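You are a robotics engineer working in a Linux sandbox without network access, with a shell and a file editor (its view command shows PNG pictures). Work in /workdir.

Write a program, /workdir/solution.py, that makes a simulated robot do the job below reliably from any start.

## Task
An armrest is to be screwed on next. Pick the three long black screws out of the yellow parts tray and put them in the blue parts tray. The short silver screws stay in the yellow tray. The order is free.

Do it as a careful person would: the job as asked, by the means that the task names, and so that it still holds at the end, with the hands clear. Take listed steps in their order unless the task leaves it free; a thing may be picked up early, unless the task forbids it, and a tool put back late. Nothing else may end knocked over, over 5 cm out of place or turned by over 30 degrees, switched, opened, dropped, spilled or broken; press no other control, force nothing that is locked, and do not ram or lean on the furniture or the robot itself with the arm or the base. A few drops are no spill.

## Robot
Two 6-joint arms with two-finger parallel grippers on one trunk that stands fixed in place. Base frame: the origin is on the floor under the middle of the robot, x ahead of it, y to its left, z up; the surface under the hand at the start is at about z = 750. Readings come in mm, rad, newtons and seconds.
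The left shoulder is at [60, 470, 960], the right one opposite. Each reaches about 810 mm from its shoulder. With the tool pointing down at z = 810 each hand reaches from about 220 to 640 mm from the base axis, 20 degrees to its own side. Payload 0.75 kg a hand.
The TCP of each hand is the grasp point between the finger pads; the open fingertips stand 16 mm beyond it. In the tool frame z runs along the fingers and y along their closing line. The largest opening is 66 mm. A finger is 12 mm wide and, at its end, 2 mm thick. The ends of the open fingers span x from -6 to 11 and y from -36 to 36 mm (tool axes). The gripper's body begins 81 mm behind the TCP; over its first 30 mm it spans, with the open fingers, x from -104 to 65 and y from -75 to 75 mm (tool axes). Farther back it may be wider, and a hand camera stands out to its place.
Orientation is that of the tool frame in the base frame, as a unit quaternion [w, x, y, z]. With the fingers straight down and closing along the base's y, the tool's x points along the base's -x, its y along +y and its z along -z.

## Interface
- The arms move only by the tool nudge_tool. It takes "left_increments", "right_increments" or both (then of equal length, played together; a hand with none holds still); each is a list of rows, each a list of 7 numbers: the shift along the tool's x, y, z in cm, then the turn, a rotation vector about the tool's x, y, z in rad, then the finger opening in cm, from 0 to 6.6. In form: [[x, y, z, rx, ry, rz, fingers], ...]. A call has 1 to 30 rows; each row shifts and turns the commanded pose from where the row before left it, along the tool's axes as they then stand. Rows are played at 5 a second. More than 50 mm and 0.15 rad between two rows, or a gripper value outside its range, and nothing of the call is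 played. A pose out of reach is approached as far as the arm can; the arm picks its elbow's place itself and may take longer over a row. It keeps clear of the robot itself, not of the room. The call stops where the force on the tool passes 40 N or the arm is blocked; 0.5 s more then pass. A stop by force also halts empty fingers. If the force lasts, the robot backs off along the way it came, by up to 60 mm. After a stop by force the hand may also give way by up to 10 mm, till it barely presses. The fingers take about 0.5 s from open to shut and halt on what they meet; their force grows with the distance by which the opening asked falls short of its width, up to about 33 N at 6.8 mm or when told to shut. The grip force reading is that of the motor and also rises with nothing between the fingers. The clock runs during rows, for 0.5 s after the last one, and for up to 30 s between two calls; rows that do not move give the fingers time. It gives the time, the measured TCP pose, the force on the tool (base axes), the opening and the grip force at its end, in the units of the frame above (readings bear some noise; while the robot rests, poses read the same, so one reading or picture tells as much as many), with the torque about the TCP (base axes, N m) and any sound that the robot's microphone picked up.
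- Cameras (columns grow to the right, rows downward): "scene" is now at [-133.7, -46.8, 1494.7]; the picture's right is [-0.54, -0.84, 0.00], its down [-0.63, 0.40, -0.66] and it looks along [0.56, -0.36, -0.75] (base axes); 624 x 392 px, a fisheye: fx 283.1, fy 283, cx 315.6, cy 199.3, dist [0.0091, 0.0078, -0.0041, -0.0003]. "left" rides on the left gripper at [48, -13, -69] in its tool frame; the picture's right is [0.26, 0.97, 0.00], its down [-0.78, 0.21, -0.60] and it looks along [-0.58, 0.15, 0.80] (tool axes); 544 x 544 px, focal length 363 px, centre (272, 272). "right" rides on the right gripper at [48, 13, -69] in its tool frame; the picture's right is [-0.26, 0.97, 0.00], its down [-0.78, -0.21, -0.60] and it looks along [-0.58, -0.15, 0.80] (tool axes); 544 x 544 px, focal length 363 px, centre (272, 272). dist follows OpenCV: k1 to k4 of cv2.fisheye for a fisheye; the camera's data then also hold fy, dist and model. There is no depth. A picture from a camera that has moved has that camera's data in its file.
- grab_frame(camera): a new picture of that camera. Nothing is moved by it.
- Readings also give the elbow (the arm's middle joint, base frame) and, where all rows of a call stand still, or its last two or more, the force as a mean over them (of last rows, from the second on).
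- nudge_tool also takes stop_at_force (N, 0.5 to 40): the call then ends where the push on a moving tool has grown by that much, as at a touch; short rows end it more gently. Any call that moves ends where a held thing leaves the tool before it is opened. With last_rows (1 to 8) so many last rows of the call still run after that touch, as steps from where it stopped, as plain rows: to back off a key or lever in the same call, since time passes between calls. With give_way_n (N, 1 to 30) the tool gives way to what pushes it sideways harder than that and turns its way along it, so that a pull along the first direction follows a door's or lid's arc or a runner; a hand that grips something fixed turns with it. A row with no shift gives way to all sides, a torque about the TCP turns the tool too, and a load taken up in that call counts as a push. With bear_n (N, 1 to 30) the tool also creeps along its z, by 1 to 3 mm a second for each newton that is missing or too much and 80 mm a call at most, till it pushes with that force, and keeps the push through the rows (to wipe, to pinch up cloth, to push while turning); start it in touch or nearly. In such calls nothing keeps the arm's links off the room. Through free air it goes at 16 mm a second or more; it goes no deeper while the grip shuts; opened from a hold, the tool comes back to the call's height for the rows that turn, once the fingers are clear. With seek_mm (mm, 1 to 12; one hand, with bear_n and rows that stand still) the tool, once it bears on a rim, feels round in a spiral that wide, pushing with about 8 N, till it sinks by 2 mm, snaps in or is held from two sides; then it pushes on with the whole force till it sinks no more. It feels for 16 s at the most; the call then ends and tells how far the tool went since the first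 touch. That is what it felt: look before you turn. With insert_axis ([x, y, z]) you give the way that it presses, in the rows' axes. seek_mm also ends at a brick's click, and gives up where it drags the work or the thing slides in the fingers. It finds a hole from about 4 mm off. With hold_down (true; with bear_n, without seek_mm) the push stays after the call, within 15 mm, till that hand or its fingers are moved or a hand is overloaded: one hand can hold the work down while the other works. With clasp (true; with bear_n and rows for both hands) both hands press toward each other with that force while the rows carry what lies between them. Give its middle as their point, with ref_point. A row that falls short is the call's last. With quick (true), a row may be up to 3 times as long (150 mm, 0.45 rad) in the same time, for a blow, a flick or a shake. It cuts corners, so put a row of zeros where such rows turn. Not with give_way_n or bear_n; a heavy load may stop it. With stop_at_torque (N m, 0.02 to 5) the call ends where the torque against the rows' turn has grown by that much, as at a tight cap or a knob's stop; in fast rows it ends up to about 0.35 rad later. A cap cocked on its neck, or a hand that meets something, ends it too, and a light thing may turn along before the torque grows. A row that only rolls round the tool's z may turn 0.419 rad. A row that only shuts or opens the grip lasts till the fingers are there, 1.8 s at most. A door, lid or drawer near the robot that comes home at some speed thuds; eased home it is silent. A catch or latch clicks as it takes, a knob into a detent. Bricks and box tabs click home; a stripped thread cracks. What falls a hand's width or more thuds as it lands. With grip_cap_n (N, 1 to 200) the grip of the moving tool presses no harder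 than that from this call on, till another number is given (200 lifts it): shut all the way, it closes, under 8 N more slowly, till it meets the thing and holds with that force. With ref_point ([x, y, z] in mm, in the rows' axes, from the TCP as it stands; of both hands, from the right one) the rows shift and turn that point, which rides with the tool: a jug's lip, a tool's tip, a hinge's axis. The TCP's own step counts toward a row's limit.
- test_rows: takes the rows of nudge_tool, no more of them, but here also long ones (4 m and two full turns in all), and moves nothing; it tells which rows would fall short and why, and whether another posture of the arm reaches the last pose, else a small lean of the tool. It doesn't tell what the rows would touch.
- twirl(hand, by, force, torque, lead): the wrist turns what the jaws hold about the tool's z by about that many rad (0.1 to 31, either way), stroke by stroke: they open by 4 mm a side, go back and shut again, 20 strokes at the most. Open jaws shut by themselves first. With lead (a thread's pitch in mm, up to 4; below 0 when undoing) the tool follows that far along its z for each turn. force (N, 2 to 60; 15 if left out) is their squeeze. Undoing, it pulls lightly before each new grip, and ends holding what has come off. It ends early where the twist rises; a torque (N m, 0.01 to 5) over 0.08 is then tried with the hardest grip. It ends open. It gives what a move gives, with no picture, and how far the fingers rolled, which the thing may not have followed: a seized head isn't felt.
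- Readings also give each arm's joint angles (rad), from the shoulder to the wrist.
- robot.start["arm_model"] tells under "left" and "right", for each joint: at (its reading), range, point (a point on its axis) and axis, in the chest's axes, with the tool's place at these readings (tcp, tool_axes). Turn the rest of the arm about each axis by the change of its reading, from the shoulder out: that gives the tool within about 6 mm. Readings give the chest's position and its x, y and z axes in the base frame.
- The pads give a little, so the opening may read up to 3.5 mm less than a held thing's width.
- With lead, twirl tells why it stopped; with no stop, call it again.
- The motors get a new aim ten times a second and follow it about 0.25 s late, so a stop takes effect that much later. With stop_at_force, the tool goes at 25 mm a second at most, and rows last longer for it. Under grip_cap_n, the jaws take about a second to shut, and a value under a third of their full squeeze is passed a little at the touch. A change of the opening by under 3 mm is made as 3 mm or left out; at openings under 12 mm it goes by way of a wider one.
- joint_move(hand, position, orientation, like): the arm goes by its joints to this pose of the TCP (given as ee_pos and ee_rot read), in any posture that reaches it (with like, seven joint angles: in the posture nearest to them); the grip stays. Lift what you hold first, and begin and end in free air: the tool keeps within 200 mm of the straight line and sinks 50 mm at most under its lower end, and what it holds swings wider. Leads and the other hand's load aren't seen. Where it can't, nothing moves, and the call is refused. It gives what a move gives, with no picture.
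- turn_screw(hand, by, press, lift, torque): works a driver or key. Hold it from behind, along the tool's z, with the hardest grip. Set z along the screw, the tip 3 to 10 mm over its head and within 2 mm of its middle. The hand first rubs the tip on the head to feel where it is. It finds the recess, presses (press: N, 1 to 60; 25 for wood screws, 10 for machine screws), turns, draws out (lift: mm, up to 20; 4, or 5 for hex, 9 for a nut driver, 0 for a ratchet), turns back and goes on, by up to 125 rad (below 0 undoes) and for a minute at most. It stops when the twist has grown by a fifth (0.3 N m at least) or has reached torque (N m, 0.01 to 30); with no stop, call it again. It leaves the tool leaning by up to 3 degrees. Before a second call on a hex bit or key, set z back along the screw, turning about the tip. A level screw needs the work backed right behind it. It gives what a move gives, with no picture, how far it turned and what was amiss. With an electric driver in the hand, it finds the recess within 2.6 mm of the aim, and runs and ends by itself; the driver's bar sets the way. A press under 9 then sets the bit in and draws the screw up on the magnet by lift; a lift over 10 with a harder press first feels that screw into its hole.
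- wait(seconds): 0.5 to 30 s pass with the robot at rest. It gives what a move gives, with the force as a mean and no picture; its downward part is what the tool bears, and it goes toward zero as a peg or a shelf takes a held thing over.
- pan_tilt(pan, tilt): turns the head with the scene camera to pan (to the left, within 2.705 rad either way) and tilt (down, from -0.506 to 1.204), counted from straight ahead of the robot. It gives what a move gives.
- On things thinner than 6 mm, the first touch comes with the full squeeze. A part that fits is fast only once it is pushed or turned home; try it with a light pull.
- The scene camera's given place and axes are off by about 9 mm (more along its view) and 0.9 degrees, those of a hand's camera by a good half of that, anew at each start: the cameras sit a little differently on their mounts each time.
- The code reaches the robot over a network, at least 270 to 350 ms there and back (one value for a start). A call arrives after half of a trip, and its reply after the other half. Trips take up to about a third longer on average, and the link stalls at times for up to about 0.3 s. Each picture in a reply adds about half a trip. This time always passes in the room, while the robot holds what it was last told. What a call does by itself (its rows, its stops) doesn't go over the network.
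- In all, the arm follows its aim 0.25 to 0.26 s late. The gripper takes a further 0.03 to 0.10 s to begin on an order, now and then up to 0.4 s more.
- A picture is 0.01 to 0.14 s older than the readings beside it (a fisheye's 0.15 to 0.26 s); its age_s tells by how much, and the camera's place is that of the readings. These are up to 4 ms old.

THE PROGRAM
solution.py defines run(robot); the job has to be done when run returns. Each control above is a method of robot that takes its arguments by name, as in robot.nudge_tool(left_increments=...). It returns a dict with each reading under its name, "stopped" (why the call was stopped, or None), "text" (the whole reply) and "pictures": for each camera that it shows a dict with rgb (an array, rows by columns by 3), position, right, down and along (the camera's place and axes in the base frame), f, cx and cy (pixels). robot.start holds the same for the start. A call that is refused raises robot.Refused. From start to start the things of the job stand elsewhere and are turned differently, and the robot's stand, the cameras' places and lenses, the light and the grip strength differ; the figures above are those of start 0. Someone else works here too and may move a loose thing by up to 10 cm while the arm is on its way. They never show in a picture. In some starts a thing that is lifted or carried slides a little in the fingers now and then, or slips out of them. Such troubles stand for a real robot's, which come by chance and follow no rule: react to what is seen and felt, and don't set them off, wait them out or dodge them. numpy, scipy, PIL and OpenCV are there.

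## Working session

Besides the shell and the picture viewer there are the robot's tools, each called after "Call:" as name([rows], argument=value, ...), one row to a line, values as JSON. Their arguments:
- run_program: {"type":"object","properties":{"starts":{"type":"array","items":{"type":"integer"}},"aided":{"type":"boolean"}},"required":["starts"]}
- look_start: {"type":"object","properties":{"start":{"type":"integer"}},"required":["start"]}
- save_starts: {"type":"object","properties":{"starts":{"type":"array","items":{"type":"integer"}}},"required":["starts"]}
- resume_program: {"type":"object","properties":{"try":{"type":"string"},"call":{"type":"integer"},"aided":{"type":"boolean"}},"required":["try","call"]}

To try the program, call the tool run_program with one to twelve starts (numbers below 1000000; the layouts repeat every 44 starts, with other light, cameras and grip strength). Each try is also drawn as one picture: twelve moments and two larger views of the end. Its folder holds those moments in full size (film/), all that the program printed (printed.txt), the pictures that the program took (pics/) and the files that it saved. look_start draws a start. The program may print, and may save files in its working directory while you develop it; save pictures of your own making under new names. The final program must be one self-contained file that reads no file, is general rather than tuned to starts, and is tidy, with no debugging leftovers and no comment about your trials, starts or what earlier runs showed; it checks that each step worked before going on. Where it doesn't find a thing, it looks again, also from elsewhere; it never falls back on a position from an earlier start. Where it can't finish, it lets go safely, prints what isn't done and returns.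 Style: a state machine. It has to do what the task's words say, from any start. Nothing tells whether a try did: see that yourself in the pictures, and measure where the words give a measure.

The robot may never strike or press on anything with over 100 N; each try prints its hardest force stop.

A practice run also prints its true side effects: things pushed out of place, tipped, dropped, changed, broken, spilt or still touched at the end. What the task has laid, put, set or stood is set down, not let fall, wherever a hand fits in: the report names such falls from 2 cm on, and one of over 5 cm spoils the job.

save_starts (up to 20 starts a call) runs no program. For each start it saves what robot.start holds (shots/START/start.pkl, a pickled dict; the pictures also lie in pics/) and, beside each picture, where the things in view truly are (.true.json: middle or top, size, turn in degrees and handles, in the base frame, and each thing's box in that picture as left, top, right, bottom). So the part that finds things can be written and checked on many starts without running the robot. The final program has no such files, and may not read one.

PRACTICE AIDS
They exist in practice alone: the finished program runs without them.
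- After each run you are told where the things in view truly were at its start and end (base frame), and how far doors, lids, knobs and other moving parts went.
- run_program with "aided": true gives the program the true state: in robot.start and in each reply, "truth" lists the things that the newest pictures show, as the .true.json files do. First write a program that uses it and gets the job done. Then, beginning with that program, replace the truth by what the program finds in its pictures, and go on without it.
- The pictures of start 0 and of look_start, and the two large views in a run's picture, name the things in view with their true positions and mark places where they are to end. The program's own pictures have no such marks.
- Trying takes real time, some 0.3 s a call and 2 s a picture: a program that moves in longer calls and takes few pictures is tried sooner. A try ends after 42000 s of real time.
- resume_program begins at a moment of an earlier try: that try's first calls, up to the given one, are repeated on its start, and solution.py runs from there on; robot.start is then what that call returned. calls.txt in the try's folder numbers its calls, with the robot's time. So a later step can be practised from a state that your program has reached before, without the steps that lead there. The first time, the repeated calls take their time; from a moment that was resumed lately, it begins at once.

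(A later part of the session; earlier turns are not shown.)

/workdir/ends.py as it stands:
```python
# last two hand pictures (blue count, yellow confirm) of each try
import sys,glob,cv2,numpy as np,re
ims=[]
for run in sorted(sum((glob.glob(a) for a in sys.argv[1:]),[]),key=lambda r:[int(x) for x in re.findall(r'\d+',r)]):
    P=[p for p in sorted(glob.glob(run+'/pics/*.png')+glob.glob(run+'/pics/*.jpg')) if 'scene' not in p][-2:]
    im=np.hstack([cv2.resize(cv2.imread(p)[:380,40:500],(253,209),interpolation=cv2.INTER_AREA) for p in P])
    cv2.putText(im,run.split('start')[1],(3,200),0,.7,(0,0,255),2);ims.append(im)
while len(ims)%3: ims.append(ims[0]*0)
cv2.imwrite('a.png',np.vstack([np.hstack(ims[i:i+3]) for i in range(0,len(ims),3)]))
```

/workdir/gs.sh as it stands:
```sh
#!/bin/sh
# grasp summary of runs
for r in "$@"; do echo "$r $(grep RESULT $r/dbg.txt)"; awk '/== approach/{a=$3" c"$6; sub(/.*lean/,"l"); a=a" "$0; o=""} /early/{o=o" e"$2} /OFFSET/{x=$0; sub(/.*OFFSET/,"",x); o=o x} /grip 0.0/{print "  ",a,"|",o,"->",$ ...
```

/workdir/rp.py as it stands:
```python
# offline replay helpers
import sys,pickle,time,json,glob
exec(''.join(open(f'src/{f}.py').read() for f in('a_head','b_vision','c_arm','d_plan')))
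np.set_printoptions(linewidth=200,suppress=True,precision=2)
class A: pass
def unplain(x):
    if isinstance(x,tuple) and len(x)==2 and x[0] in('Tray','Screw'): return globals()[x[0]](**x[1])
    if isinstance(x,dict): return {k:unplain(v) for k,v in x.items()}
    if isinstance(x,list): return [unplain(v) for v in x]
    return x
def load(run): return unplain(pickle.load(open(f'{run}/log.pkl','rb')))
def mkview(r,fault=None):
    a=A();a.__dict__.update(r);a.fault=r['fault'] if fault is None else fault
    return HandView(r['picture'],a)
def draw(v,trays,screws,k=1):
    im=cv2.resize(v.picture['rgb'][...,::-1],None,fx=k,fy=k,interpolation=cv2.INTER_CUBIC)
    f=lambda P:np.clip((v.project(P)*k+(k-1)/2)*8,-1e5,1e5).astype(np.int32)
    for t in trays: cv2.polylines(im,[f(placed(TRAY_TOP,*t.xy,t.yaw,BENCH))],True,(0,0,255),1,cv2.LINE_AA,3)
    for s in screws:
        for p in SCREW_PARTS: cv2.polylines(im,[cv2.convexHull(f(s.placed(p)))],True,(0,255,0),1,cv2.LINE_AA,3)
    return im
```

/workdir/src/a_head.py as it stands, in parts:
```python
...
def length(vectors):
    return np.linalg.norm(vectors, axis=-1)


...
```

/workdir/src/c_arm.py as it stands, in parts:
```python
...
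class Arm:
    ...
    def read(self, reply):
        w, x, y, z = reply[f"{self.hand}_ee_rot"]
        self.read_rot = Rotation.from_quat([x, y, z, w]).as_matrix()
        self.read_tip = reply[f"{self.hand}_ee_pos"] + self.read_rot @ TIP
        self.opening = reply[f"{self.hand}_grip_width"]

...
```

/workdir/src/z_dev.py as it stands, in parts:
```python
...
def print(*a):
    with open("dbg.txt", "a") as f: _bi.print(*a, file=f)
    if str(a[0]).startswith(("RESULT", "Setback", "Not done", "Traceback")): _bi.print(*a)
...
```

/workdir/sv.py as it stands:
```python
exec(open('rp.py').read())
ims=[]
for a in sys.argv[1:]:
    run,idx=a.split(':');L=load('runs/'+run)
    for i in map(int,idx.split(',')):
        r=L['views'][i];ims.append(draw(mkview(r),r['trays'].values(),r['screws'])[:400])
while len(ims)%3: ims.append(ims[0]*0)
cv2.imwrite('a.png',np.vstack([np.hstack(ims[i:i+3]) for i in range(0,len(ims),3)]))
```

View /workdir/a.png

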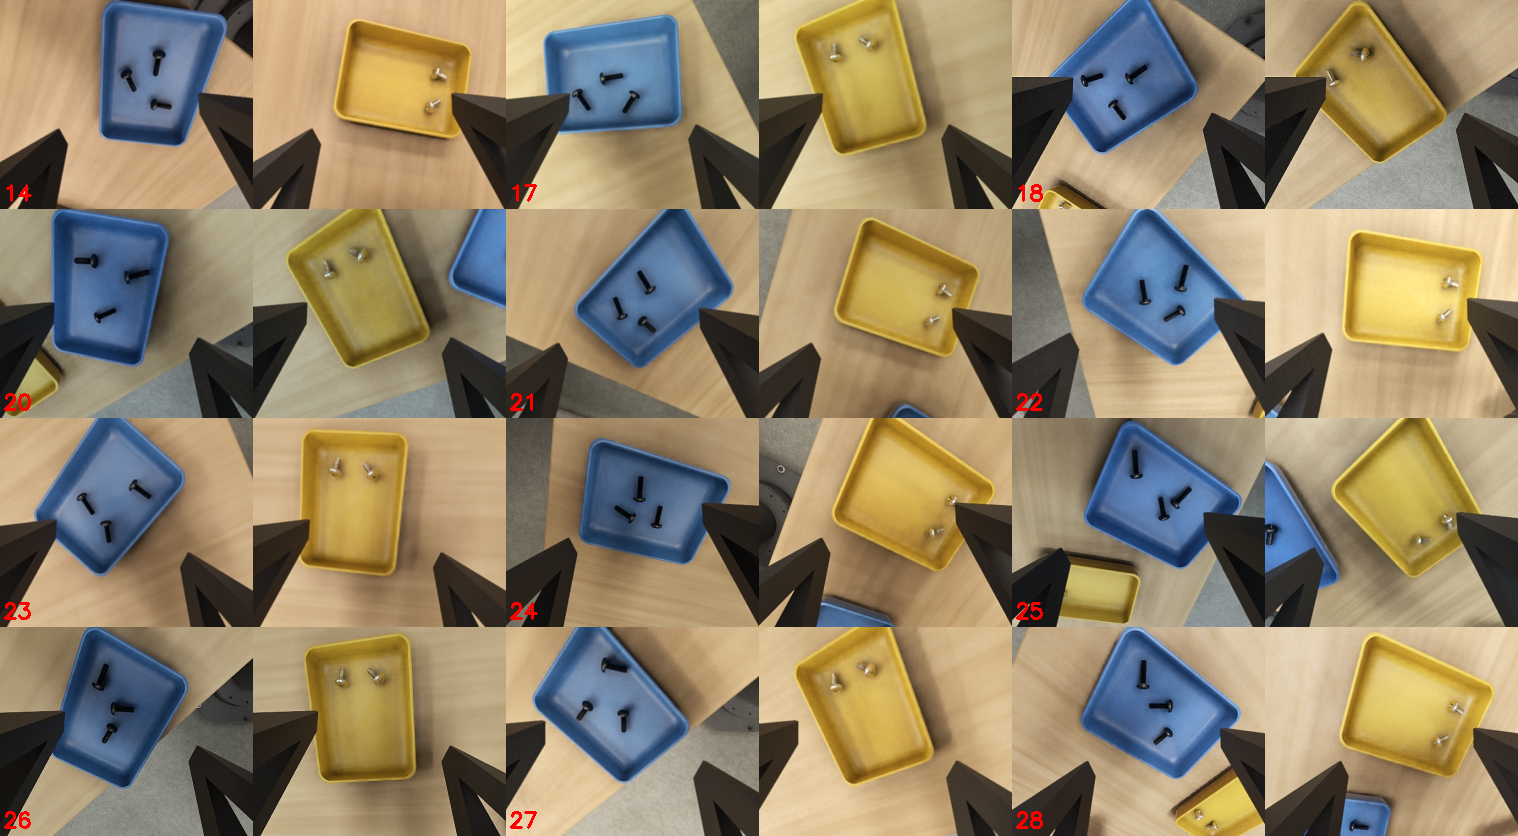

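Call:
run_program(starts=[29,30,31,32,34,35,36,37,38,40,41,42])

```text
start 29: the program ran to its end; ended at 167 s after 72 calls; force stops 0; side effects: none; picture: runs/013_start29/film.png
truly, at the start (base frame, mm): long screw middle [583.0, 120.0, 759.0], turned -108.0 degrees; parts tray middle [512.0, -55.0, 763.0], turned -177.0 degrees; long screw middle [552.0, 89.0, 759.0], turned -61.0 degrees; long screw middle [604.0, 84.0, 759.0], turned -14.0 degrees; parts tray middle [597.0, 74.0, 763.0], turned -45.0 degrees; short screw middle [614.0, 38.0, 759.0], turned -138.0 degrees; short screw middle [640.0, 61.0, 759.0], turned 175.0 degrees
truly, at the end (base frame, mm): parts tray middle [513.0, -55.0, 763.0], turned -178.0 degrees; long screw middle [557.0, -36.0, 759.0], turned -7.0 degrees; long screw middle [488.0, -57.0, 759.0], turned 2.0 degrees
truly, parts that move: spares drawer slides from 0 (shut) to 360 (open) mm: 0 at the start, 0 to 0 on the way, 0 at the end; third swivel hood of the base turns from 0 (shut) to 360 (open) degrees: -0 at the start, -0 to -0 on the way, -0 at the end; third twin wheel of the base turns from 0 (shut) to 360 (open) degrees: 0 at the start, 0 to 0 on the way, 0 at the end; fourth swivel hood of the base turns from 0 (shut) to 360 (open) degrees: -0 at the start, -0 to -0 on the way, -0 at the end
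RESULT done True setbacks 0 t 166.6

start 30: the program ran to its end; ended at 177 s after 73 calls; force stops 0; side effects: none; picture: runs/013_start30/film.png
truly, at the start (base frame, mm): long screw middle [443.0, 54.0, 759.0], turned -108.0 degrees; parts tray middle [378.0, -105.0, 763.0], turned 43.0 degrees; long screw middle [413.0, 23.0, 759.0], turned -61.0 degrees; long screw middle [465.0, 18.0, 759.0], turned -14.0 degrees; short screw middle [475.0, -28.0, 759.0], turned -138.0 degrees; parts tray middle [458.0, 9.0, 763.0], turned -45.0 degrees; short screw middle [500.0, -5.0, 759.0], turned 175.0 degrees
truly, at the end (base frame, mm): long screw middle [395.0, -97.0, 759.0], turned -107.0 degrees; parts tray middle [378.0, -106.0, 763.0], turned 43.0 degrees; long screw middle [328.0, -109.0, 759.0], turned -34.0 degrees; long screw middle [364.0, -122.0, 759.0], turned 128.0 degrees
truly, parts that move: spares drawer slides from 0 (shut) to 360 (open) mm: 0 at the start, 0 to 0 on the way, 0 at the end
RESULT done True setbacks 0 t 177.1

start 31: the program ran to its end; ended at 177 s after 72 calls; force stops 0; side effects: none; picture: runs/013_start31/film.png
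truly, at the start (base frame, mm): long screw middle [481.0, 18.0, 759.0], turned -108.0 degrees; parts tray middle [394.0, -166.0, 763.0], turned -80.0 degrees; long screw middle [451.0, -13.0, 759.0], turned -61.0 degrees; long screw middle [502.0, -18.0, 759.0], turned -14.0 degrees; parts tray middle [496.0, -28.0, 763.0], turned -45.0 degrees; short screw middle [512.0, -64.0, 759.0], turned -138.0 degrees; short screw middle [538.0, -42.0, 759.0], turned 175.0 degrees
truly, at the end (base frame, mm): long screw middle [398.0, -192.0, 759.0], turned -94.0 degrees; parts tray middle [393.0, -170.0, 763.0], turned -81.0 degrees; long screw middle [370.0, -133.0, 759.0], turned -108.0 degrees; long screw middle [394.0, -150.0, 759.0], turned 105.0 degrees
truly, parts that move: spares drawer slides from 0 (shut) to 360 (open) mm: 0 at the start, 0 to 0 on the way, 0 at the end
RESULT done True setbacks 0 t 176.4

start 32: the program ran to its end; ended at 164 s after 67 calls; force stops 0; side effects: none; picture: runs/013_start32/film.png
truly, at the start (base frame, mm): long screw middle [440.0, 102.0, 759.0], turned -63.0 degrees; parts tray middle [480.0, -65.0, 763.0], turned 161.0 degrees; long screw middle [440.0, 58.0, 759.0], turned -16.0 degrees; long screw middle [480.0, 91.0, 759.0], turned 31.0 degrees; parts tray middle [482.0, 80.0, 763.0], turned 0.0 degrees; short screw middle [522.0, 100.0, 759.0], turned -140.0 degrees
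truly, at the end (base frame, mm): parts tray middle [478.0, -62.0, 763.0], turned 161.0 degrees; short screw middle [527.0, 96.0, 759.0], turned 135.0 degrees; parts tray middle [489.0, 78.0, 763.0], turned 0.0 degrees
truly, parts that move: spares drawer slides from 0 (shut) to 360 (open) mm: 0 at the start, 0 to 0 on the way, 0 at the end
RESULT done True setbacks 0 t 163.4

start 34: the program ran to its end; ended at 190 s after 78 calls; force stops 1, the hardest at 40 N; side effects: none; picture: runs/013_start34/film.png
truly, at the start (base frame, mm): long screw middle [545.0, 23.0, 759.0], turned -108.0 degrees; parts tray middle [410.0, -140.0, 763.0], turned -133.0 degrees; long screw middle [566.0, -12.0, 759.0], turned -14.0 degrees; parts tray middle [559.0, -22.0, 763.0], turned -45.0 degrees; short screw middle [576.0, -58.0, 759.0], turned -138.0 degrees; short screw middle [602.0, -36.0, 759.0], turned 175.0 degrees
truly, at the end (base frame, mm): long screw middle [411.0, -113.0, 759.0], turned -139.0 degrees; parts tray middle [412.0, -138.0, 763.0], turned -133.0 degrees; long screw middle [455.0, -128.0, 759.0], turned 94.0 degrees; long screw middle [397.0, -151.0, 759.0], turned 95.0 degrees
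truly, parts that move: spares drawer slides from 0 (shut) to 360 (open) mm: 0 at the start, 0 to 0 on the way, 0 at the end; third swivel hood of the base turns from 0 (shut) to 360 (open) degrees: -0 at the start, -0 to -0 on the way, -0 at the end; third twin wheel of the base turns from 0 (shut) to 360 (open) degrees: 0 at the start, 0 to 0 on the way, 0 at the end; fifth swivel hood of the base turns from 0 (shut) to 360 (open) degrees: -0 at the start, -0 to -0 on the way, -0 at the end; fifth twin wheel of the base turns from 0 (shut) to 360 (open) degrees: -0 at the start, -0 to -0 on the way, -0 at the end
RESULT done True setbacks 0 t 189.6

start 35: the program ran to its end; ended at 172 s after 72 calls; force stops 0; side effects: none; picture: runs/013_start35/film.png
truly, at the start (base frame, mm): long screw middle [467.0, 4.0, 759.0], turned -108.0 degrees; parts tray middle [300.0, -96.0, 763.0], turned 12.0 degrees; long screw middle [437.0, -27.0, 759.0], turned -61.0 degrees; long screw middle [488.0, -32.0, 759.0], turned -14.0 degrees; parts tray middle [482.0, -42.0, 763.0], turned -45.0 degrees; short screw middle [498.0, -78.0, 759.0], turned -138.0 degrees
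truly, at the end (base frame, mm): long screw middle [314.0, -100.0, 759.0], turned 46.0 degrees; parts tray middle [299.0, -97.0, 763.0], turned 12.0 degrees; long screw middle [315.0, -66.0, 759.0], turned 30.0 degrees; long screw middle [281.0, -102.0, 759.0], turned 116.0 degrees; short screw middle [498.0, -74.0, 759.0], turned -138.0 degrees
truly, parts that move: spares drawer slides from 0 (shut) to 360 (open) mm: 0 at the start, 0 to 0 on the way, 0 at the end
RESULT done True setbacks 0 t 172.2

start 36: the program ran to its end; ended at 175 s after 68 calls; force stops 0; side effects: none; picture: runs/013_start36/film.png
truly, at the start (base frame, mm): long screw middle [475.0, 93.0, 759.0], turned -108.0 degrees; parts tray middle [297.0, -102.0, 763.0], turned 5.0 degrees; long screw middle [444.0, 62.0, 759.0], turned -61.0 degrees; long screw middle [496.0, 58.0, 759.0], turned -14.0 degrees; parts tray middle [489.0, 48.0, 763.0], turned -45.0 degrees; short screw middle [506.0, 12.0, 759.0], turned -138.0 degrees; short screw middle [532.0, 34.0, 759.0], turned 175.0 degrees
truly, at the end (base frame, mm): parts tray middle [296.0, -95.0, 763.0], turned 5.0 degrees
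truly, parts that move: spares drawer slides from 0 (shut) to 360 (open) mm: 0 at the start, 0 to 0 on the way, 0 at the end
RESULT done True setbacks 0 t 175.1

start 37: the program ran to its end; ended at 180 s after 71 calls; force stops 0; side effects: none; picture: runs/013_start37/film.png
truly, at the start (base frame, mm): parts tray middle [391.0, -2.0, 763.0], turned 164.0 degrees; parts tray middle [613.0, 90.0, 763.0], turned -45.0 degrees; short screw middle [655.0, 76.0, 759.0], turned 175.0 degrees; short screw middle [630.0, 54.0, 759.0], turned -138.0 degrees
truly, at the end (base frame, mm): long screw middle [411.0, -8.0, 759.0], turned 176.0 degrees; parts tray middle [386.0, 4.0, 763.0], turned 163.0 degrees; long screw middle [382.0, -15.0, 759.0], turned -159.0 degrees; long screw middle [371.0, 14.0, 759.0], turned -54.0 degrees; fifth twin wheel of the base middle [745.0, -507.0, 863.0], turned to -0.0 degrees (shut 0.0, open 360.0)
truly, parts that move: fifth twin wheel of the base turns from 0 (shut) to 360 (open) degrees: -0 at the start, -0 to -0 on the way, -0 at the end; spares drawer slides from 0 (shut) to 360 (open) mm: 0 at the start, 0 to 0 on the way, 0 at the end; third swivel hood of the base turns from 0 (shut) to 360 (open) degrees: -0 at the start, -0 to -0 on the way, -0 at the end; third twin wheel of the base turns from 0 (shut) to 360 (open) degrees: 0 at the start, 0 to 0 on the way, 0 at the end; fourth swivel hood of the base turns from 0 (shut) to 360 (open) degrees: -0 at the start, -0 to -0 on the way, -0 at the end; fourth twin wheel of the base turns from 0 (shut) to 360 (open) degrees: 0 at the start, 0 to 0 on the way, 0 at the end
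RESULT done True setbacks 0 t 179.6

start 38: the program ran to its end; ended at 172 s after 69 calls; force stops 0; side effects: none; picture: runs/013_start38/film.png
truly, at the start (base frame, mm): long screw middle [458.0, 110.0, 759.0], turned -108.0 degrees; parts tray middle [332.0, -70.0, 763.0], turned -156.0 degrees; long screw middle [428.0, 79.0, 759.0], turned -61.0 degrees; long screw middle [480.0, 74.0, 759.0], turned -14.0 degrees; parts tray middle [473.0, 64.0, 763.0], turned -45.0 degrees; short screw middle [515.0, 50.0, 759.0], turned 175.0 degrees
truly, at the end (base frame, mm): long screw middle [287.0, -66.0, 759.0], turned -93.0 degrees; parts tray middle [327.0, -63.0, 763.0], turned -155.0 degrees; long screw middle [351.0, -23.0, 759.0], turned -163.0 degrees; long screw middle [326.0, -63.0, 759.0], turned -63.0 degrees
truly, parts that move: spares drawer slides from 0 (shut) to 360 (open) mm: 0 at the start, 0 to 0 on the way, 0 at the end
RESULT done True setbacks 0 t 171.7

start 40: the program ran to its end; ended at 180 s after 70 calls; force stops 0; side effects: none; picture: runs/013_start40/film.png
truly, at the start (base frame, mm): long screw middle [585.0, -17.0, 759.0], turned -108.0 degrees; parts tray middle [465.0, -230.0, 763.0], turned 178.0 degrees; long screw middle [555.0, -48.0, 759.0], turned -61.0 degrees; long screw middle [606.0, -53.0, 759.0], turned -14.0 degrees; parts tray middle [600.0, -62.0, 763.0], turned -45.0 degrees; short screw middle [642.0, -76.0, 759.0], turned 175.0 degrees
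truly, at the end (base frame, mm): long screw middle [485.0, -233.0, 759.0], turned -131.0 degrees; parts tray middle [463.0, -229.0, 763.0], turned 178.0 degrees; long screw middle [440.0, -226.0, 759.0], turned 55.0 degrees
truly, parts that move: fifth swivel hood of the base turns from 0 (shut) to 360 (open) degrees: -0 at the start, -0 to -0 on the way, -0 at the end; fifth twin wheel of the base turns from 0 (shut) to 360 (open) degrees: -0 at the start, -0 to -0 on the way, -0 at the end; spares drawer slides from 0 (shut) to 360 (open) mm: 0 at the start, 0 to 0 on the way, 0 at the end; third swivel hood of the base turns from 0 (shut) to 360 (open) degrees: -0 at the start, -0 to -0 on the way, -0 at the end; third twin wheel of the base turns from 0 (shut) to 360 (open) degrees: 0 at the start, 0 to 0 on the way, 0 at the end
RESULT done True setbacks 0 t 179.4

start 41: the program ran to its end; ended at 193 s after 75 calls; force stops 0; side effects: none; picture: runs/013_start41/film.png
truly, at the start (base frame, mm): long screw middle [550.0, 16.0, 759.0], turned -108.0 degrees; parts tray middle [373.0, -169.0, 763.0], turned 167.0 degrees; long screw middle [519.0, -15.0, 759.0], turned -61.0 degrees; long screw middle [571.0, -20.0, 759.0], turned -14.0 degrees; parts tray middle [564.0, -30.0, 763.0], turned -45.0 degrees; short screw middle [581.0, -66.0, 759.0], turned -138.0 degrees; short screw middle [607.0, -44.0, 759.0], turned 175.0 degrees
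truly, at the end (base frame, mm): long screw middle [390.0, -178.0, 759.0], turned -122.0 degrees; parts tray middle [373.0, -170.0, 763.0], turned 167.0 degrees; long screw middle [413.0, -161.0, 759.0], turned -15.0 degrees; long screw middle [352.0, -165.0, 759.0], turned 61.0 degrees
truly, parts that move: spares drawer slides from 0 (shut) to 360 (open) mm: 0 at the start, 0 to 0 on the way, 0 at the end; third swivel hood of the base turns from 0 (shut) to 360 (open) degrees: -0 at the start, -0 to -0 on the way, -0 at the end; third twin wheel of the base turns from 0 (shut) to 360 (open) degrees: 0 at the start, 0 to 0 on the way, 0 at the end; fourth swivel hood of the base turns from 0 (shut) to 360 (open) degrees: -0 at the start, -0 to -0 on the way, -0 at the end
RESULT done True setbacks 0 t 192.7

start 42: the program ran to its end; ended at 184 s after 76 calls; force stops 0; side effects: none; picture: runs/013_start42/film.png
truly, at the start (base frame, mm): long screw middle [570.0, -2.0, 759.0], turned -108.0 degrees; parts tray middle [460.0, -124.0, 763.0], turned 150.0 degrees; long screw middle [540.0, -33.0, 759.0], turned -61.0 degrees; long screw middle [591.0, -38.0, 759.0], turned -14.0 degrees; parts tray middle [585.0, -47.0, 763.0], turned -45.0 degrees; short screw middle [627.0, -61.0, 759.0], turned 175.0 degrees
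truly, at the end (base frame, mm): long screw middle [466.0, -151.0, 759.0], turned -16.0 degrees; parts tray middle [461.0, -123.0, 763.0], turned 150.0 degrees; long screw middle [428.0, -102.0, 759.0], turned 31.0 degrees; long screw middle [455.0, -127.0, 759.0], turned -36.0 degrees
truly, parts that move: spares drawer slides from 0 (shut) to 360 (open) mm: 0 at the start, 0 to 0 on the way, 0 at the end; third swivel hood of the base turns from 0 (shut) to 360 (open) degrees: -0 at the start, -0 to -0 on the way, -0 at the end; third twin wheel of the base turns from 0 (shut) to 360 (open) degrees: 0 at the start, 0 to 0 on the way, 0 at the end; fourth swivel hood of the base turns from 0 (shut) to 360 (open) degrees: -0 at the start, -0 to -0 on the way, -0 at the end; fifth swivel hood of the base turns from 0 (shut) to 360 (open) degrees: -0 at the start, -0 to -0 on the way, -0 at the end; fifth twin wheel of the base turns from 0 (shut) to 360 (open) degrees: -0 at the start, -0 to -0 on the way, -0 at the end
RESULT done True setbacks 0 t 184.3
```

```bash
cd /workdir && ./gs.sh runs/013_* | grep -E "LOST|STOP|Setb|\] e|\] \[" ; grep -B4 -A4 STOP runs/013_start34/dbg.txt | cut -c1-170; cat > drift.py <<'EOF'
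# per run: how far each tray's fit moves between surveys by the same hand
import sys,glob,re
exec(open('rp.py').read())
for run in sorted(sum((glob.glob(a) for a in sys.argv[1:]),[]),key=lambda r:[int(x) for x in re.findall(r'\d+',r)]):
    L=load(run);out=[]
    for c in('yellow','blue'):
        m=0
        for h in('left','right'):
            P=[r['trays'][c] for r in L['views'] if r['ok'] and r['subject']==c and r['hand']==h]
            if P: m=max(m,max(length(p.xy-P[0].xy) for p in P))
        out.append(f'{m:.0f}')
    print(run.split('start')[1]+':'+'/'.join(out),end='  ')
print()
EOF
python drift.py 'runs/01[23]_*'; grep -h "spot.*off" runs/01[0-3]_*/dbg.txt | awk '{print $2, $(NF-1)}' | sort -k2 -n | tail -12 | tr '\n' ';'; python ends.py 'runs/013_*'
```

```text
 ! STOP stopped in row 5 (right hand): the force on the toolpassed its limit at 40 N (the readings are from a
== grasp right t=145 
   grip 0.0 -> 11.1 sway -5.5 z 754.8 F[-4 -4  4]
== carry right t=149 
   mv z803 D584 err(r,t,z) [1.5 0.9 2. ] rot 0.4 lag49 F[ 0  0 -8]
   STOP stopped in row 5 (right hand): the force on the tool passed its limit at 40 N (the readings are from after the stop); the commanded pose is now the measured one
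   grip 0.0 -> 11.1 sway 0.0 z 808.2 F[-19 -19  -2]
   mv z796 D496 err(r,t,z) [3.1 1.5 7.7] rot 1.2 lag24 F[16 15 -6]
   look#19
      spot blue [ 412.4 -145. ] 46 share 0.53 off 0 0
14:5/10  17:13/7  18:7/2  20:5/6  21:2/1  22:9/10  23:6/4  24:7/5  25:9/2  26:3/6  27:7/8  28:6/1  29:3/2  30:4/1  31:5/5  32:8/4  34:9/4  35:6/5  36:6/6  37:5/7  38:13/5  40:5/5  41:5/2  42:6/7  
blue 17;blue 23;yellow 30;yellow 30;yellow 31;yellow 31;blue 35;blue 35;yellow 35;yellow 36;yellow 51;yellow 105;
```

View /workdir/a.png

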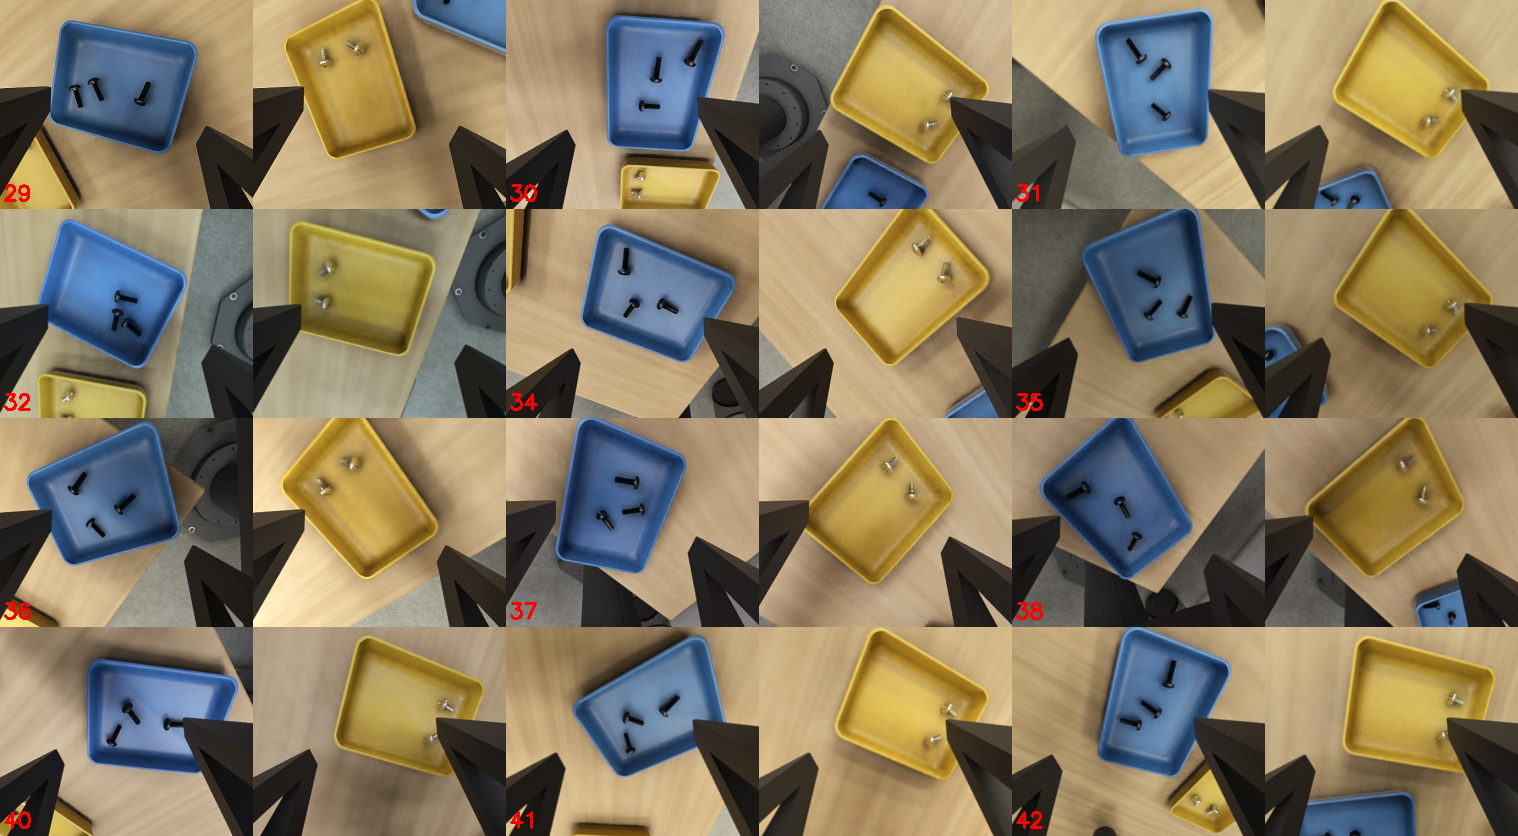

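Call:
run_program(starts=[33,39,43,51,53,63,91,140,186,230,274,318])

```text
start 33: the program ran to its end; ended at 198 s after 85 calls; force stops 0; side effects: none; picture: runs/014_start33/film.png
truly, at the start (base frame, mm): long screw middle [545.0, 23.0, 759.0], turned -108.0 degrees; parts tray middle [391.0, -142.0, 763.0], turned 61.0 degrees; long screw middle [515.0, -8.0, 759.0], turned -61.0 degrees; long screw middle [567.0, -13.0, 759.0], turned -14.0 degrees; parts tray middle [560.0, -23.0, 763.0], turned -45.0 degrees; short screw middle [577.0, -59.0, 759.0], turned -138.0 degrees; short screw middle [602.0, -37.0, 759.0], turned 175.0 degrees
truly, at the end (base frame, mm): long screw middle [405.0, -128.0, 759.0], turned -116.0 degrees; parts tray middle [390.0, -141.0, 763.0], turned 61.0 degrees; long screw middle [375.0, -130.0, 759.0], turned 41.0 degrees; long screw middle [381.0, -161.0, 759.0], turned 1.0 degrees
truly, parts that move: spares drawer slides from 0 (shut) to 360 (open) mm: 0 at the start, 0 to 0 on the way, 0 at the end; third swivel hood of the base turns from 0 (shut) to 360 (open) degrees: -0 at the start, -0 to -0 on the way, -0 at the end; third twin wheel of the base turns from 0 (shut) to 360 (open) degrees: 0 at the start, 0 to 0 on the way, 0 at the end
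Setback: the fingers shut on no screw.
RESULT done True setbacks 1 t 198.0

start 39: the program ran to its end; ended at 199 s after 80 calls; force stops 0; side effects: none; picture: runs/014_start39/film.png
truly, at the start (base frame, mm): parts tray middle [436.0, -137.0, 763.0], turned -112.0 degrees; long screw middle [487.0, 24.0, 759.0], turned -61.0 degrees; parts tray middle [532.0, 9.0, 763.0], turned -45.0 degrees
truly, at the end (base frame, mm): long screw middle [425.0, -117.0, 759.0], turned 20.0 degrees; parts tray middle [435.0, -139.0, 763.0], turned -112.0 degrees; long screw middle [439.0, -179.0, 759.0], turned 29.0 degrees; long screw middle [433.0, -144.0, 759.0], turned 77.0 degrees
truly, parts that move: spares drawer slides from 0 (shut) to 360 (open) mm: 0 at the start, 0 to 0 on the way, 0 at the end; fifth swivel hood of the base turns from 0 (shut) to 360 (open) degrees: -0 at the start, -0 to -0 on the way, -0 at the end
RESULT done True setbacks 0 t 198.8

start 43: the program ran to its end; ended at 168 s after 70 calls; force stops 0; side effects: none; picture: runs/014_start43/film.png
truly, at the start (base frame, mm): long screw middle [512.0, 56.0, 759.0], turned -108.0 degrees; parts tray middle [390.0, -86.0, 763.0], turned -66.0 degrees; long screw middle [482.0, 25.0, 759.0], turned -61.0 degrees; long screw middle [533.0, 20.0, 759.0], turned -14.0 degrees; short screw middle [544.0, -26.0, 759.0], turned -138.0 degrees; parts tray middle [527.0, 11.0, 763.0], turned -45.0 degrees; short screw middle [569.0, -3.0, 759.0], turned 175.0 degrees
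truly, at the end (base frame, mm): parts tray middle [390.0, -87.0, 763.0], turned -67.0 degrees; long screw middle [390.0, -48.0, 759.0], turned -98.0 degrees
truly, parts that move: spares drawer slides from 0 (shut) to 360 (open) mm: 0 at the start, 0 to 0 on the way, 0 at the end; third swivel hood of the base turns from 0 (shut) to 360 (open) degrees: -0 at the start, -0 to -0 on the way, -0 at the end
RESULT done True setbacks 0 t 168.2

start 51: the program ran to its end; ended at 177 s after 74 calls; force stops 0; side effects: none; picture: runs/014_start51/film.png
truly, at the start (base frame, mm): long screw middle [456.0, -7.0, 759.0], turned -108.0 degrees; parts tray middle [298.0, -87.0, 763.0], turned 116.0 degrees; long screw middle [426.0, -38.0, 759.0], turned -61.0 degrees; long screw middle [478.0, -43.0, 759.0], turned -14.0 degrees; short screw middle [488.0, -89.0, 759.0], turned -138.0 degrees; parts tray middle [471.0, -52.0, 763.0], turned -45.0 degrees; short screw middle [513.0, -66.0, 759.0], turned 175.0 degrees
truly, at the end (base frame, mm): long screw middle [287.0, -81.0, 759.0], turned 26.0 degrees; parts tray middle [297.0, -92.0, 763.0], turned 116.0 degrees; long screw middle [309.0, -66.0, 759.0], turned 152.0 degrees; long screw middle [306.0, -111.0, 759.0], turned -4.0 degrees; short screw middle [483.0, -85.0, 759.0], turned -135.0 degrees
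truly, parts that move: spares drawer slides from 0 (shut) to 360 (open) mm: 0 at the start, 0 to 0 on the way, 0 at the end; fifth swivel hood of the base turns from 0 (shut) to 360 (open) degrees: -0 at the start, -0 to -0 on the way, -0 at the end
RESULT done True setbacks 0 t 177.2

start 53: the program ran to its end; ended at 472 s after 190 calls; force stops 0; side effects: none; picture: runs/014_start53/film.png
truly, at the start (base frame, mm): long screw middle [428.0, 168.0, 759.0], turned -63.0 degrees; parts tray middle [526.0, -143.0, 763.0], turned -77.0 degrees; long screw middle [428.0, 124.0, 759.0], turned -16.0 degrees; long screw middle [468.0, 157.0, 759.0], turned 31.0 degrees; parts tray middle [470.0, 146.0, 763.0], turned 0.0 degrees; short screw middle [510.0, 166.0, 759.0], turned -140.0 degrees; short screw middle [507.0, 132.0, 759.0], turned -93.0 degrees
truly, at the end (base frame, mm): parts tray middle [528.0, -147.0, 763.0], turned -77.0 degrees; long screw middle [504.0, -116.0, 759.0], turned -38.0 degrees; long screw middle [536.0, -166.0, 759.0], turned 69.0 degrees; parts tray middle [467.0, 150.0, 763.0], turned 0.0 degrees; short screw middle [507.0, 170.0, 759.0], turned -140.0 degrees; third swivel hood of the base middle [637.0, 478.0, 776.0], turned to -0.0 degrees (shut 0.0, open 360.0); short screw middle [505.0, 136.0, 759.0], turned -93.0 degrees; third twin wheel of the base middle [656.0, 482.0, 776.0], turned to 0.0 degrees (shut 0.0, open 360.0); spares drawer middle [485.0, 290.0, 625.0], slid to 0.0 (shut 0.0, open 360.0)
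truly, parts that move: third swivel hood of the base turns from 0 (shut) to 360 (open) degrees: -0 at the start, -0 to -0 on the way, -0 at the end; third twin wheel of the base turns from 0 (shut) to 360 (open) degrees: 0 at the start, 0 to 0 on the way, 0 at the end; spares drawer slides from 0 (shut) to 360 (open) mm: 0 at the start, 0 to 0 on the way, 0 at the end; fourth swivel hood of the base turns from 0 (shut) to 360 (open) degrees: -0 at the start, -0 to -0 on the way, -0 at the end; fourth twin wheel of the base turns from 0 (shut) to 360 (open) degrees: 0 at the start, 0 to 0 on the way, 0 at the end; fifth swivel hood of the base turns from 0 (shut) to 360 (open) degrees: -0 at the start, -0 to -0 on the way, -0 at the end
Setback: the screw is not where it was.
Setback: the screw is not where it was.
RESULT done True setbacks 2 t 472.1

start 63: the program ran to its end; ended at 174 s after 74 calls; force stops 0; side effects: none; picture: runs/014_start63/film.png
truly, at the start (base frame, mm): long screw middle [546.0, 22.0, 759.0], turned -108.0 degrees; parts tray middle [407.0, -97.0, 763.0], turned 76.0 degrees; long screw middle [567.0, -14.0, 759.0], turned -14.0 degrees; parts tray middle [561.0, -23.0, 763.0], turned -45.0 degrees
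truly, at the end (base frame, mm): long screw middle [404.0, -72.0, 759.0], turned -120.0 degrees; parts tray middle [407.0, -94.0, 763.0], turned 75.0 degrees; long screw middle [374.0, -128.0, 759.0], turned 62.0 degrees; long screw middle [409.0, -96.0, 759.0], turned -6.0 degrees
truly, parts that move: spares drawer slides from 0 (shut) to 360 (open) mm: 0 at the start, 0 to 0 on the way, 0 at the end; third swivel hood of the base turns from 0 (shut) to 360 (open) degrees: -0 at the start, -0 to -0 on the way, -0 at the end; third twin wheel of the base turns from 0 (shut) to 360 (open) degrees: 0 at the start, 0 to 0 on the way, 0 at the end
RESULT done True setbacks 0 t 173.7

start 91: the program ran to its end; ended at 358 s after 138 calls; force stops 0; side effects: none; picture: runs/014_start91/film.png
truly, at the start (base frame, mm): long screw middle [593.0, 130.0, 759.0], turned -108.0 degrees; parts tray middle [426.0, -180.0, 763.0], turned -119.0 degrees; long screw middle [563.0, 99.0, 759.0], turned -61.0 degrees; long screw middle [615.0, 94.0, 759.0], turned -14.0 degrees; short screw middle [625.0, 49.0, 759.0], turned -138.0 degrees; parts tray middle [608.0, 85.0, 763.0], turned -45.0 degrees; short screw middle [650.0, 71.0, 759.0], turned 175.0 degrees
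truly, at the end (base frame, mm): parts tray middle [426.0, -179.0, 763.0], turned -119.0 degrees; long screw middle [415.0, -199.0, 759.0], turned -140.0 degrees
truly, parts that move: spares drawer slides from 0 (shut) to 360 (open) mm: 0 at the start, 0 to 0 on the way, 0 at the end; third swivel hood of the base turns from 0 (shut) to 360 (open) degrees: -0 at the start, -0 to -0 on the way, -0 at the end; third twin wheel of the base turns from 0 (shut) to 360 (open) degrees: 0 at the start, 0 to 0 on the way, 0 at the end; fourth swivel hood of the base turns from 0 (shut) to 360 (open) degrees: -0 at the start, -0 to -0 on the way, -0 at the end; fourth twin wheel of the base turns from 0 (shut) to 360 (open) degrees: 0 at the start, 0 to 0 on the way, 0 at the end; fifth swivel hood of the base turns from 0 (shut) to 360 (open) degrees: -0 at the start, -0 to -0 on the way, -0 at the end; fifth twin wheel of the base turns from 0 (shut) to 360 (open) degrees: -0 at the start, -0 to -0 on the way, -0 at the end
RESULT done True setbacks 0 t 358.0

start 140: the program ran to its end; ended at 418 s after 163 calls; force stops 0; side effects: none; picture: runs/014_start140/film.png
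truly, at the start (base frame, mm): long screw middle [542.0, 96.0, 759.0], turned -108.0 degrees; parts tray middle [479.0, -167.0, 763.0], turned -1.0 degrees; long screw middle [512.0, 65.0, 759.0], turned -61.0 degrees; parts tray middle [557.0, 51.0, 763.0], turned -45.0 degrees
truly, at the end (base frame, mm): long screw middle [522.0, -146.0, 759.0], turned -21.0 degrees; parts tray middle [480.0, -167.0, 763.0], turned -1.0 degrees
truly, parts that move: spares drawer slides from 0 (shut) to 360 (open) mm: 0 at the start, 0 to 0 on the way, 0 at the end; fifth swivel hood of the base turns from 0 (shut) to 360 (open) degrees: -0 at the start, -0 to -0 on the way, -0 at the end; fifth twin wheel of the base turns from 0 (shut) to 360 (open) degrees: -0 at the start, -0 to -0 on the way, -0 at the end
RESULT done True setbacks 0 t 418.0

start 186: the program ran to its end; ended at 165 s after 70 calls; force stops 0; side effects: none; picture: runs/014_start186/film.png
truly, at the start (base frame, mm): long screw middle [670.0, 207.0, 759.0], turned -108.0 degrees; parts tray middle [474.0, -14.0, 763.0], turned -110.0 degrees; long screw middle [639.0, 176.0, 759.0], turned -61.0 degrees; long screw middle [691.0, 171.0, 759.0], turned -14.0 degrees
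truly, at the end (base frame, mm): long screw middle [483.0, 9.0, 759.0], turned -178.0 degrees; parts tray middle [473.0, -8.0, 763.0], turned -111.0 degrees; long screw middle [445.0, -21.0, 759.0], turned -65.0 degrees
truly, parts that move: spares drawer slides from 0 (shut) to 360 (open) mm: 0 at the start, 0 to 0 on the way, 0 at the end; third swivel hood of the base turns from 0 (shut) to 360 (open) degrees: -0 at the start, -0 to -0 on the way, -0 at the end; third twin wheel of the base turns from 0 (shut) to 360 (open) degrees: 0 at the start, 0 to 0 on the way, 0 at the end; fourth swivel hood of the base turns from 0 (shut) to 360 (open) degrees: -0 at the start, -0 to -0 on the way, -0 at the end; fourth twin wheel of the base turns from 0 (shut) to 360 (open) degrees: 0 at the start, 0 to 0 on the way, 0 at the end
RESULT done True setbacks 0 t 164.5

start 230: the program ran to its end; ended at 181 s after 78 calls; force stops 4, the hardest at 40 N; side effects: none; picture: runs/014_start230/film.png
truly, at the start (base frame, mm): long screw middle [670.0, 207.0, 759.0], turned -108.0 degrees; parts tray middle [474.0, -14.0, 763.0], turned -110.0 degrees; long screw middle [639.0, 176.0, 759.0], turned -61.0 degrees; long screw middle [691.0, 171.0, 759.0], turned -14.0 degrees; parts tray middle [684.0, 161.0, 763.0], turned -45.0 degrees
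truly, at the end (base frame, mm): parts tray middle [474.0, -15.0, 763.0], turned -110.0 degrees
truly, parts that move: spares drawer slides from 0 (shut) to 360 (open) mm: 0 at the start, 0 to 0 on the way, 0 at the end; third swivel hood of the base turns from 0 (shut) to 360 (open) degrees: -0 at the start, -0 to -0 on the way, -0 at the end; third twin wheel of the base turns from 0 (shut) to 360 (open) degrees: 0 at the start, 0 to 0 on the way, 0 at the end; fourth swivel hood of the base turns from 0 (shut) to 360 (open) degrees: -0 at the start, -0 to -0 on the way, -0 at the end; fourth twin wheel of the base turns from 0 (shut) to 360 (open) degrees: 0 at the start, 0 to 0 on the way, 0 at the end
Setback: the left arm was stopped.
RESULT done True setbacks 1 t 180.6

start 274: the program ran to its end; ended at 183 s after 75 calls; force stops 2, the hardest at 40 N; side effects: none; picture: runs/014_start274/film.png
truly, at the start (base frame, mm): long screw middle [670.0, 207.0, 759.0], turned -108.0 degrees; parts tray middle [474.0, -14.0, 763.0], turned -110.0 degrees; long screw middle [639.0, 176.0, 759.0], turned -61.0 degrees; long screw middle [691.0, 171.0, 759.0], turned -14.0 degrees; parts tray middle [684.0, 161.0, 763.0], turned -45.0 degrees; short screw middle [701.0, 125.0, 759.0], turned -138.0 degrees
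truly, at the end (base frame, mm): parts tray middle [472.0, -14.0, 763.0], turned -110.0 degrees
truly, parts that move: spares drawer slides from 0 (shut) to 360 (open) mm: 0 at the start, 0 to 0 on the way, 0 at the end; third swivel hood of the base turns from 0 (shut) to 360 (open) degrees: -0 at the start, -0 to -0 on the way, -0 at the end; third twin wheel of the base turns from 0 (shut) to 360 (open) degrees: 0 at the start, 0 to 0 on the way, 0 at the end; fourth swivel hood of the base turns from 0 (shut) to 360 (open) degrees: -0 at the start, -0 to -0 on the way, -0 at the end; fourth twin wheel of the base turns from 0 (shut) to 360 (open) degrees: 0 at the start, 0 to 0 on the way, 0 at the end
RESULT done True setbacks 0 t 182.6

start 318: the program ran to its end; ended at 163 s after 68 calls; force stops 0; side effects: none; picture: runs/014_start318/film.png
truly, at the start (base frame, mm): long screw middle [670.0, 206.0, 759.0], turned -108.0 degrees; parts tray middle [474.0, -14.0, 763.0], turned -110.0 degrees; parts tray middle [684.0, 161.0, 763.0], turned -45.0 degrees
truly, at the end (base frame, mm): parts tray middle [475.0, -11.0, 763.0], turned -110.0 degrees
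truly, parts that move: spares drawer slides from 0 (shut) to 360 (open) mm: 0 at the start, 0 to 0 on the way, 0 at the end; third swivel hood of the base turns from 0 (shut) to 360 (open) degrees: -0 at the start, -0 to -0 on the way, -0 at the end; third twin wheel of the base turns from 0 (shut) to 360 (open) degrees: 0 at the start, 0 to 0 on the way, 0 at the end; fourth swivel hood of the base turns from 0 (shut) to 360 (open) degrees: -0 at the start, -0 to -0 on the way, -0 at the end; fourth twin wheel of the base turns from 0 (shut) to 360 (open) degrees: 0 at the start, 0 to 0 on the way, 0 at the end
RESULT done True setbacks 0 t 162.9
```

```bash
cd /workdir && ./gs.sh runs/014_start{33,53,230,274} | grep -v "fit .* FAILED" | cut -c1-130; grep -B3 -A2 STOP runs/014_start{230,274}/dbg.txt -h | cut -c1-110 | sed 's/  */ /g'; grep -n -B9 "not where it was" runs/014_start53/dbg.txt | cut -c1-140| sed 's/  */ /g'; python drift.py 'runs/014_*'
```

```text
runs/014_start33 RESULT done True setbacks 1 t 198.0
 right c4.2 l32 b-7 D570 o19 s0 a10 g17 | e1.4 [-0.9 -1. -0.5] -> 4.1
 right c6.8 l36 b30 D578 o23 s1 a10 g8 | e1.9 [ 0. -0.1 -0.1] -> 4.6
 right c8.1 l20 b8 D582 o23 s10 a-29 g4 | [ 2.4 0.3 -1.2] -> 2.0
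 ! Setback: the fingers shut on no screw.
 right c16.4 l24 b-6 D582 o23 s-2 a27 g-0 | [-1.4 -0.2 -0.8] -> 9.6
runs/014_start53 RESULT done True setbacks 2 t 472.1
 left c0.5 l4 b-0 D531 o16 s-0 a-0 g27 | e3.6 [0.8 0.3 0. ] -> 5.0
 ! track LOST
 ! Setback: the screw is not where it was.
 right c0.6 l0 b0 D507 o23 s-1 a-0 g110 | e7.7 [3.6 0.6 0. ] e1.2 [-0.1 0.5 0.3] -> 4.2
 left c1.0 l12 b9 D523 o23 s-1 a2 g6 | e3.1 [0.9 0.6 0.2] -> 4.3
 right c0.6 l0 b0 D510 o23 s-1 a-0 g113 | e0.4 [-0.1 0.9 -0.7] -> 5.1
 left c1.1 l4 b2 D521 o23 s9 a0 g6 | e-0.4 [ 1. -1. -2.2] -> 11.3
 ! track LOST
 ! Setback: the screw is not where it was.
 right c0.6 l0 b0 D508 o23 s-1 a-0 g108 | e1.2 [ 1.3 -1.1 -0. ] -> 5.7
runs/014_start230 RESULT done True setbacks 1 t 180.6
 left c7.3 l24 b-7 D579 o23 s11 a10 g3 | [-1.4 0.1 -0.4] -> 11.0
 left c9.1 l20 b-4 D588 o23 s10 a29 g4 | [-1.6 -0.6 4.6] -> 10.3
 ! STOP stopped in row 3 (left hand): the force on the toolpassed its limit at 40 N (the readings are from af
 regrip | -> 10.3
 ! STOP stopped in row 3 (left hand): the force on the toolpassed its limit at 40 N (the readings are from af
 regrip | -> 10.3
 ! Setback: the left arm was stopped.
 ! STOP stopped in row 3 (left hand): the force on the toolpassed its limit at 40 N (the readings are from af
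 regrip | -> 10.3
 left c14.5 l36 b36 D583 o16 s0 a6 g6 | e1.9 [-0. 0.2 0.4] -> 4.2
 ! STOP stopped in row 3 (left hand): the force on the toolpassed its limit at 40 N (the readings are from af
 regrip | -> 4.2
runs/014_start274 RESULT done True setbacks 0 t 182.6
 left c7.1 l24 b-7 D578 o23 s11 a10 g3 | [ 1. -1.8 2.4] -> 10.8
 left c12.2 l24 b-5 D582 o23 s11 a29 g2 | [-1.4 -0.6 2.6] -> 10.8
 left c14.0 l36 b36 D584 o16 s0 a6 g7 | e2.4 [0.5 0.2 0.1] -> 3.9
 ! STOP stopped in row 4 (left hand): the force on the toolpassed its limit at 40 N (the readings are from af
 regrip | -> 3.9
 ! STOP stopped in row 4 (left hand): the force on the toolpassed its limit at 40 N (the readings are from af
 regrip | -> 3.9
 grip 0.0 -> 10.3 sway 4.2 z 758.9 F[-17 7 7]
== carry left t=77 
 mv z803 D598 err(r,t,z) [-0.6 -0.1 0.7] rot 0.4 lag38 F[10 -5 -8]
 STOP stopped in row 3 (left hand): the force on the tool passed its limit at 40 N (the readings are from af
 grip 0.0 -> 10.3 sway 0.0 z 810.6 F[19 -8 2]
 STOP stopped in row 3 (left hand): the force on the tool passed its limit at 40 N (the readings are from af
 grip 0.0 -> 10.3 sway 0.0 z 815.8 F[20 -9 2]
Setback: the left arm was stopped.
== carry left t=87 
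 STOP stopped in row 3 (left hand): the force on the tool passed its limit at 40 N (the readings are from af
 grip 0.0 -> 10.3 sway 0.0 z 822.4 F[ 6 -4 0]
 mv z797 D551 err(r,t,z) [2. 3.1 4.3] rot 1.2 lag-2 F[-15 20 3]
--
 grip 0.0 -> 4.2 sway -5.0 z 757.1 F[-28 11 9]
== carry left t=143 
 mv z803 D586 err(r,t,z) [ 3.9 -1.3 6. ] rot 1.0 lag46 F[ 31 -12 -7]
 STOP stopped in row 3 (left hand): the force on the tool passed its limit at 40 N (the readings are from af
 grip 0.0 -> 4.2 sway 0.0 z 813.9 F[-32 11 1]
 mv z798 D541 err(r,t,z) [1.3 3.5 5.6] rot 1.3 lag-7 F[-16 20 1]
--
 grip 0.0 -> 3.9 sway -4.8 z 757.0 F[12 -4 4]
== carry left t=139 
 mv z803 D586 err(r,t,z) [-1.2 -0.2 -0.9] rot 0.0 lag40 F[-4 2 -9]
 STOP stopped in row 4 (left hand): the force on the tool passed its limit at 40 N (the readings are from af
 grip 0.0 -> 3.9 sway 0.0 z 802.0 F[1 0 0]
 STOP stopped in row 4 (left hand): the force on the tool passed its limit at 40 N (the readings are from af
 grip 0.0 -> 3.9 sway 0.0 z 811.6 F[-4 2 2]
 mv z799 D542 err(r,t,z) [-0.8 2.4 1.6] rot 0.9 lag30 F[ 3 -3 -6]
71- mv z876 D485 err(r,t,z) [-0.6 -1.3 1.7] rot 0.6 lag33 F[ 8 16 -4]
72- look#10
73- screws [249.9 7.3] -87 [329.3 -39.2] 46
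74- option right 0.7
75-== approach right t=99 cost 0.6 tip [249.9 7. 750.4] lean 4 side 0 D 531 roll -0.4 open 16 s -0 askew 0 gap 139
76- mv z818 D540 err(r,t,z) [ 0.1 -0.5 2.1] rot 0.2 lag-2 F[ -6 -18 2]
77- mv z792 D536 err(r,t,z) [ 0.8 0.1 -1.4] rot 0.2 lag-2 F[0 2 6]
78- look#11
79- track LOST
80:Setback: the screw is not where it was.
--
310- mv z876 D485 err(r,t,z) [ 0.5 -1.6 0.5] rot 0.6 lag43 F[ 8 13 -3]
311- look#50
312- screws [252.1 7.7] -86 [328.6 -37.9] 27
313- option right 0.7
314-== approach right t=389 cost 0.6 tip [252.1 7.4 750.4] lean 4 side 0 D 532 roll -0.4 open 16 s -0 askew 0 gap 136
315- mv z818 D541 err(r,t,z) [-1.1 -0.7 -0.5] rot 0.5 lag-2 F[ -7 -23 1]
316- mv z792 D537 err(r,t,z) [ 0.8 -2.5 0.8] rot 0.3 lag-2 F[1 4 5]
317- look#51
318- track LOST
319:Setback: the screw is not where it was.
33:6/5  39:3/3  43:4/1  51:7/5  53:6/5  63:9/4  91:6/1  140:8/3  186:6/6  230:6/4  274:7/3  318:8/4  
```

```bash
cd /workdir && python sv.py 014_start53:10,11,13
```

```text
(no output)
```

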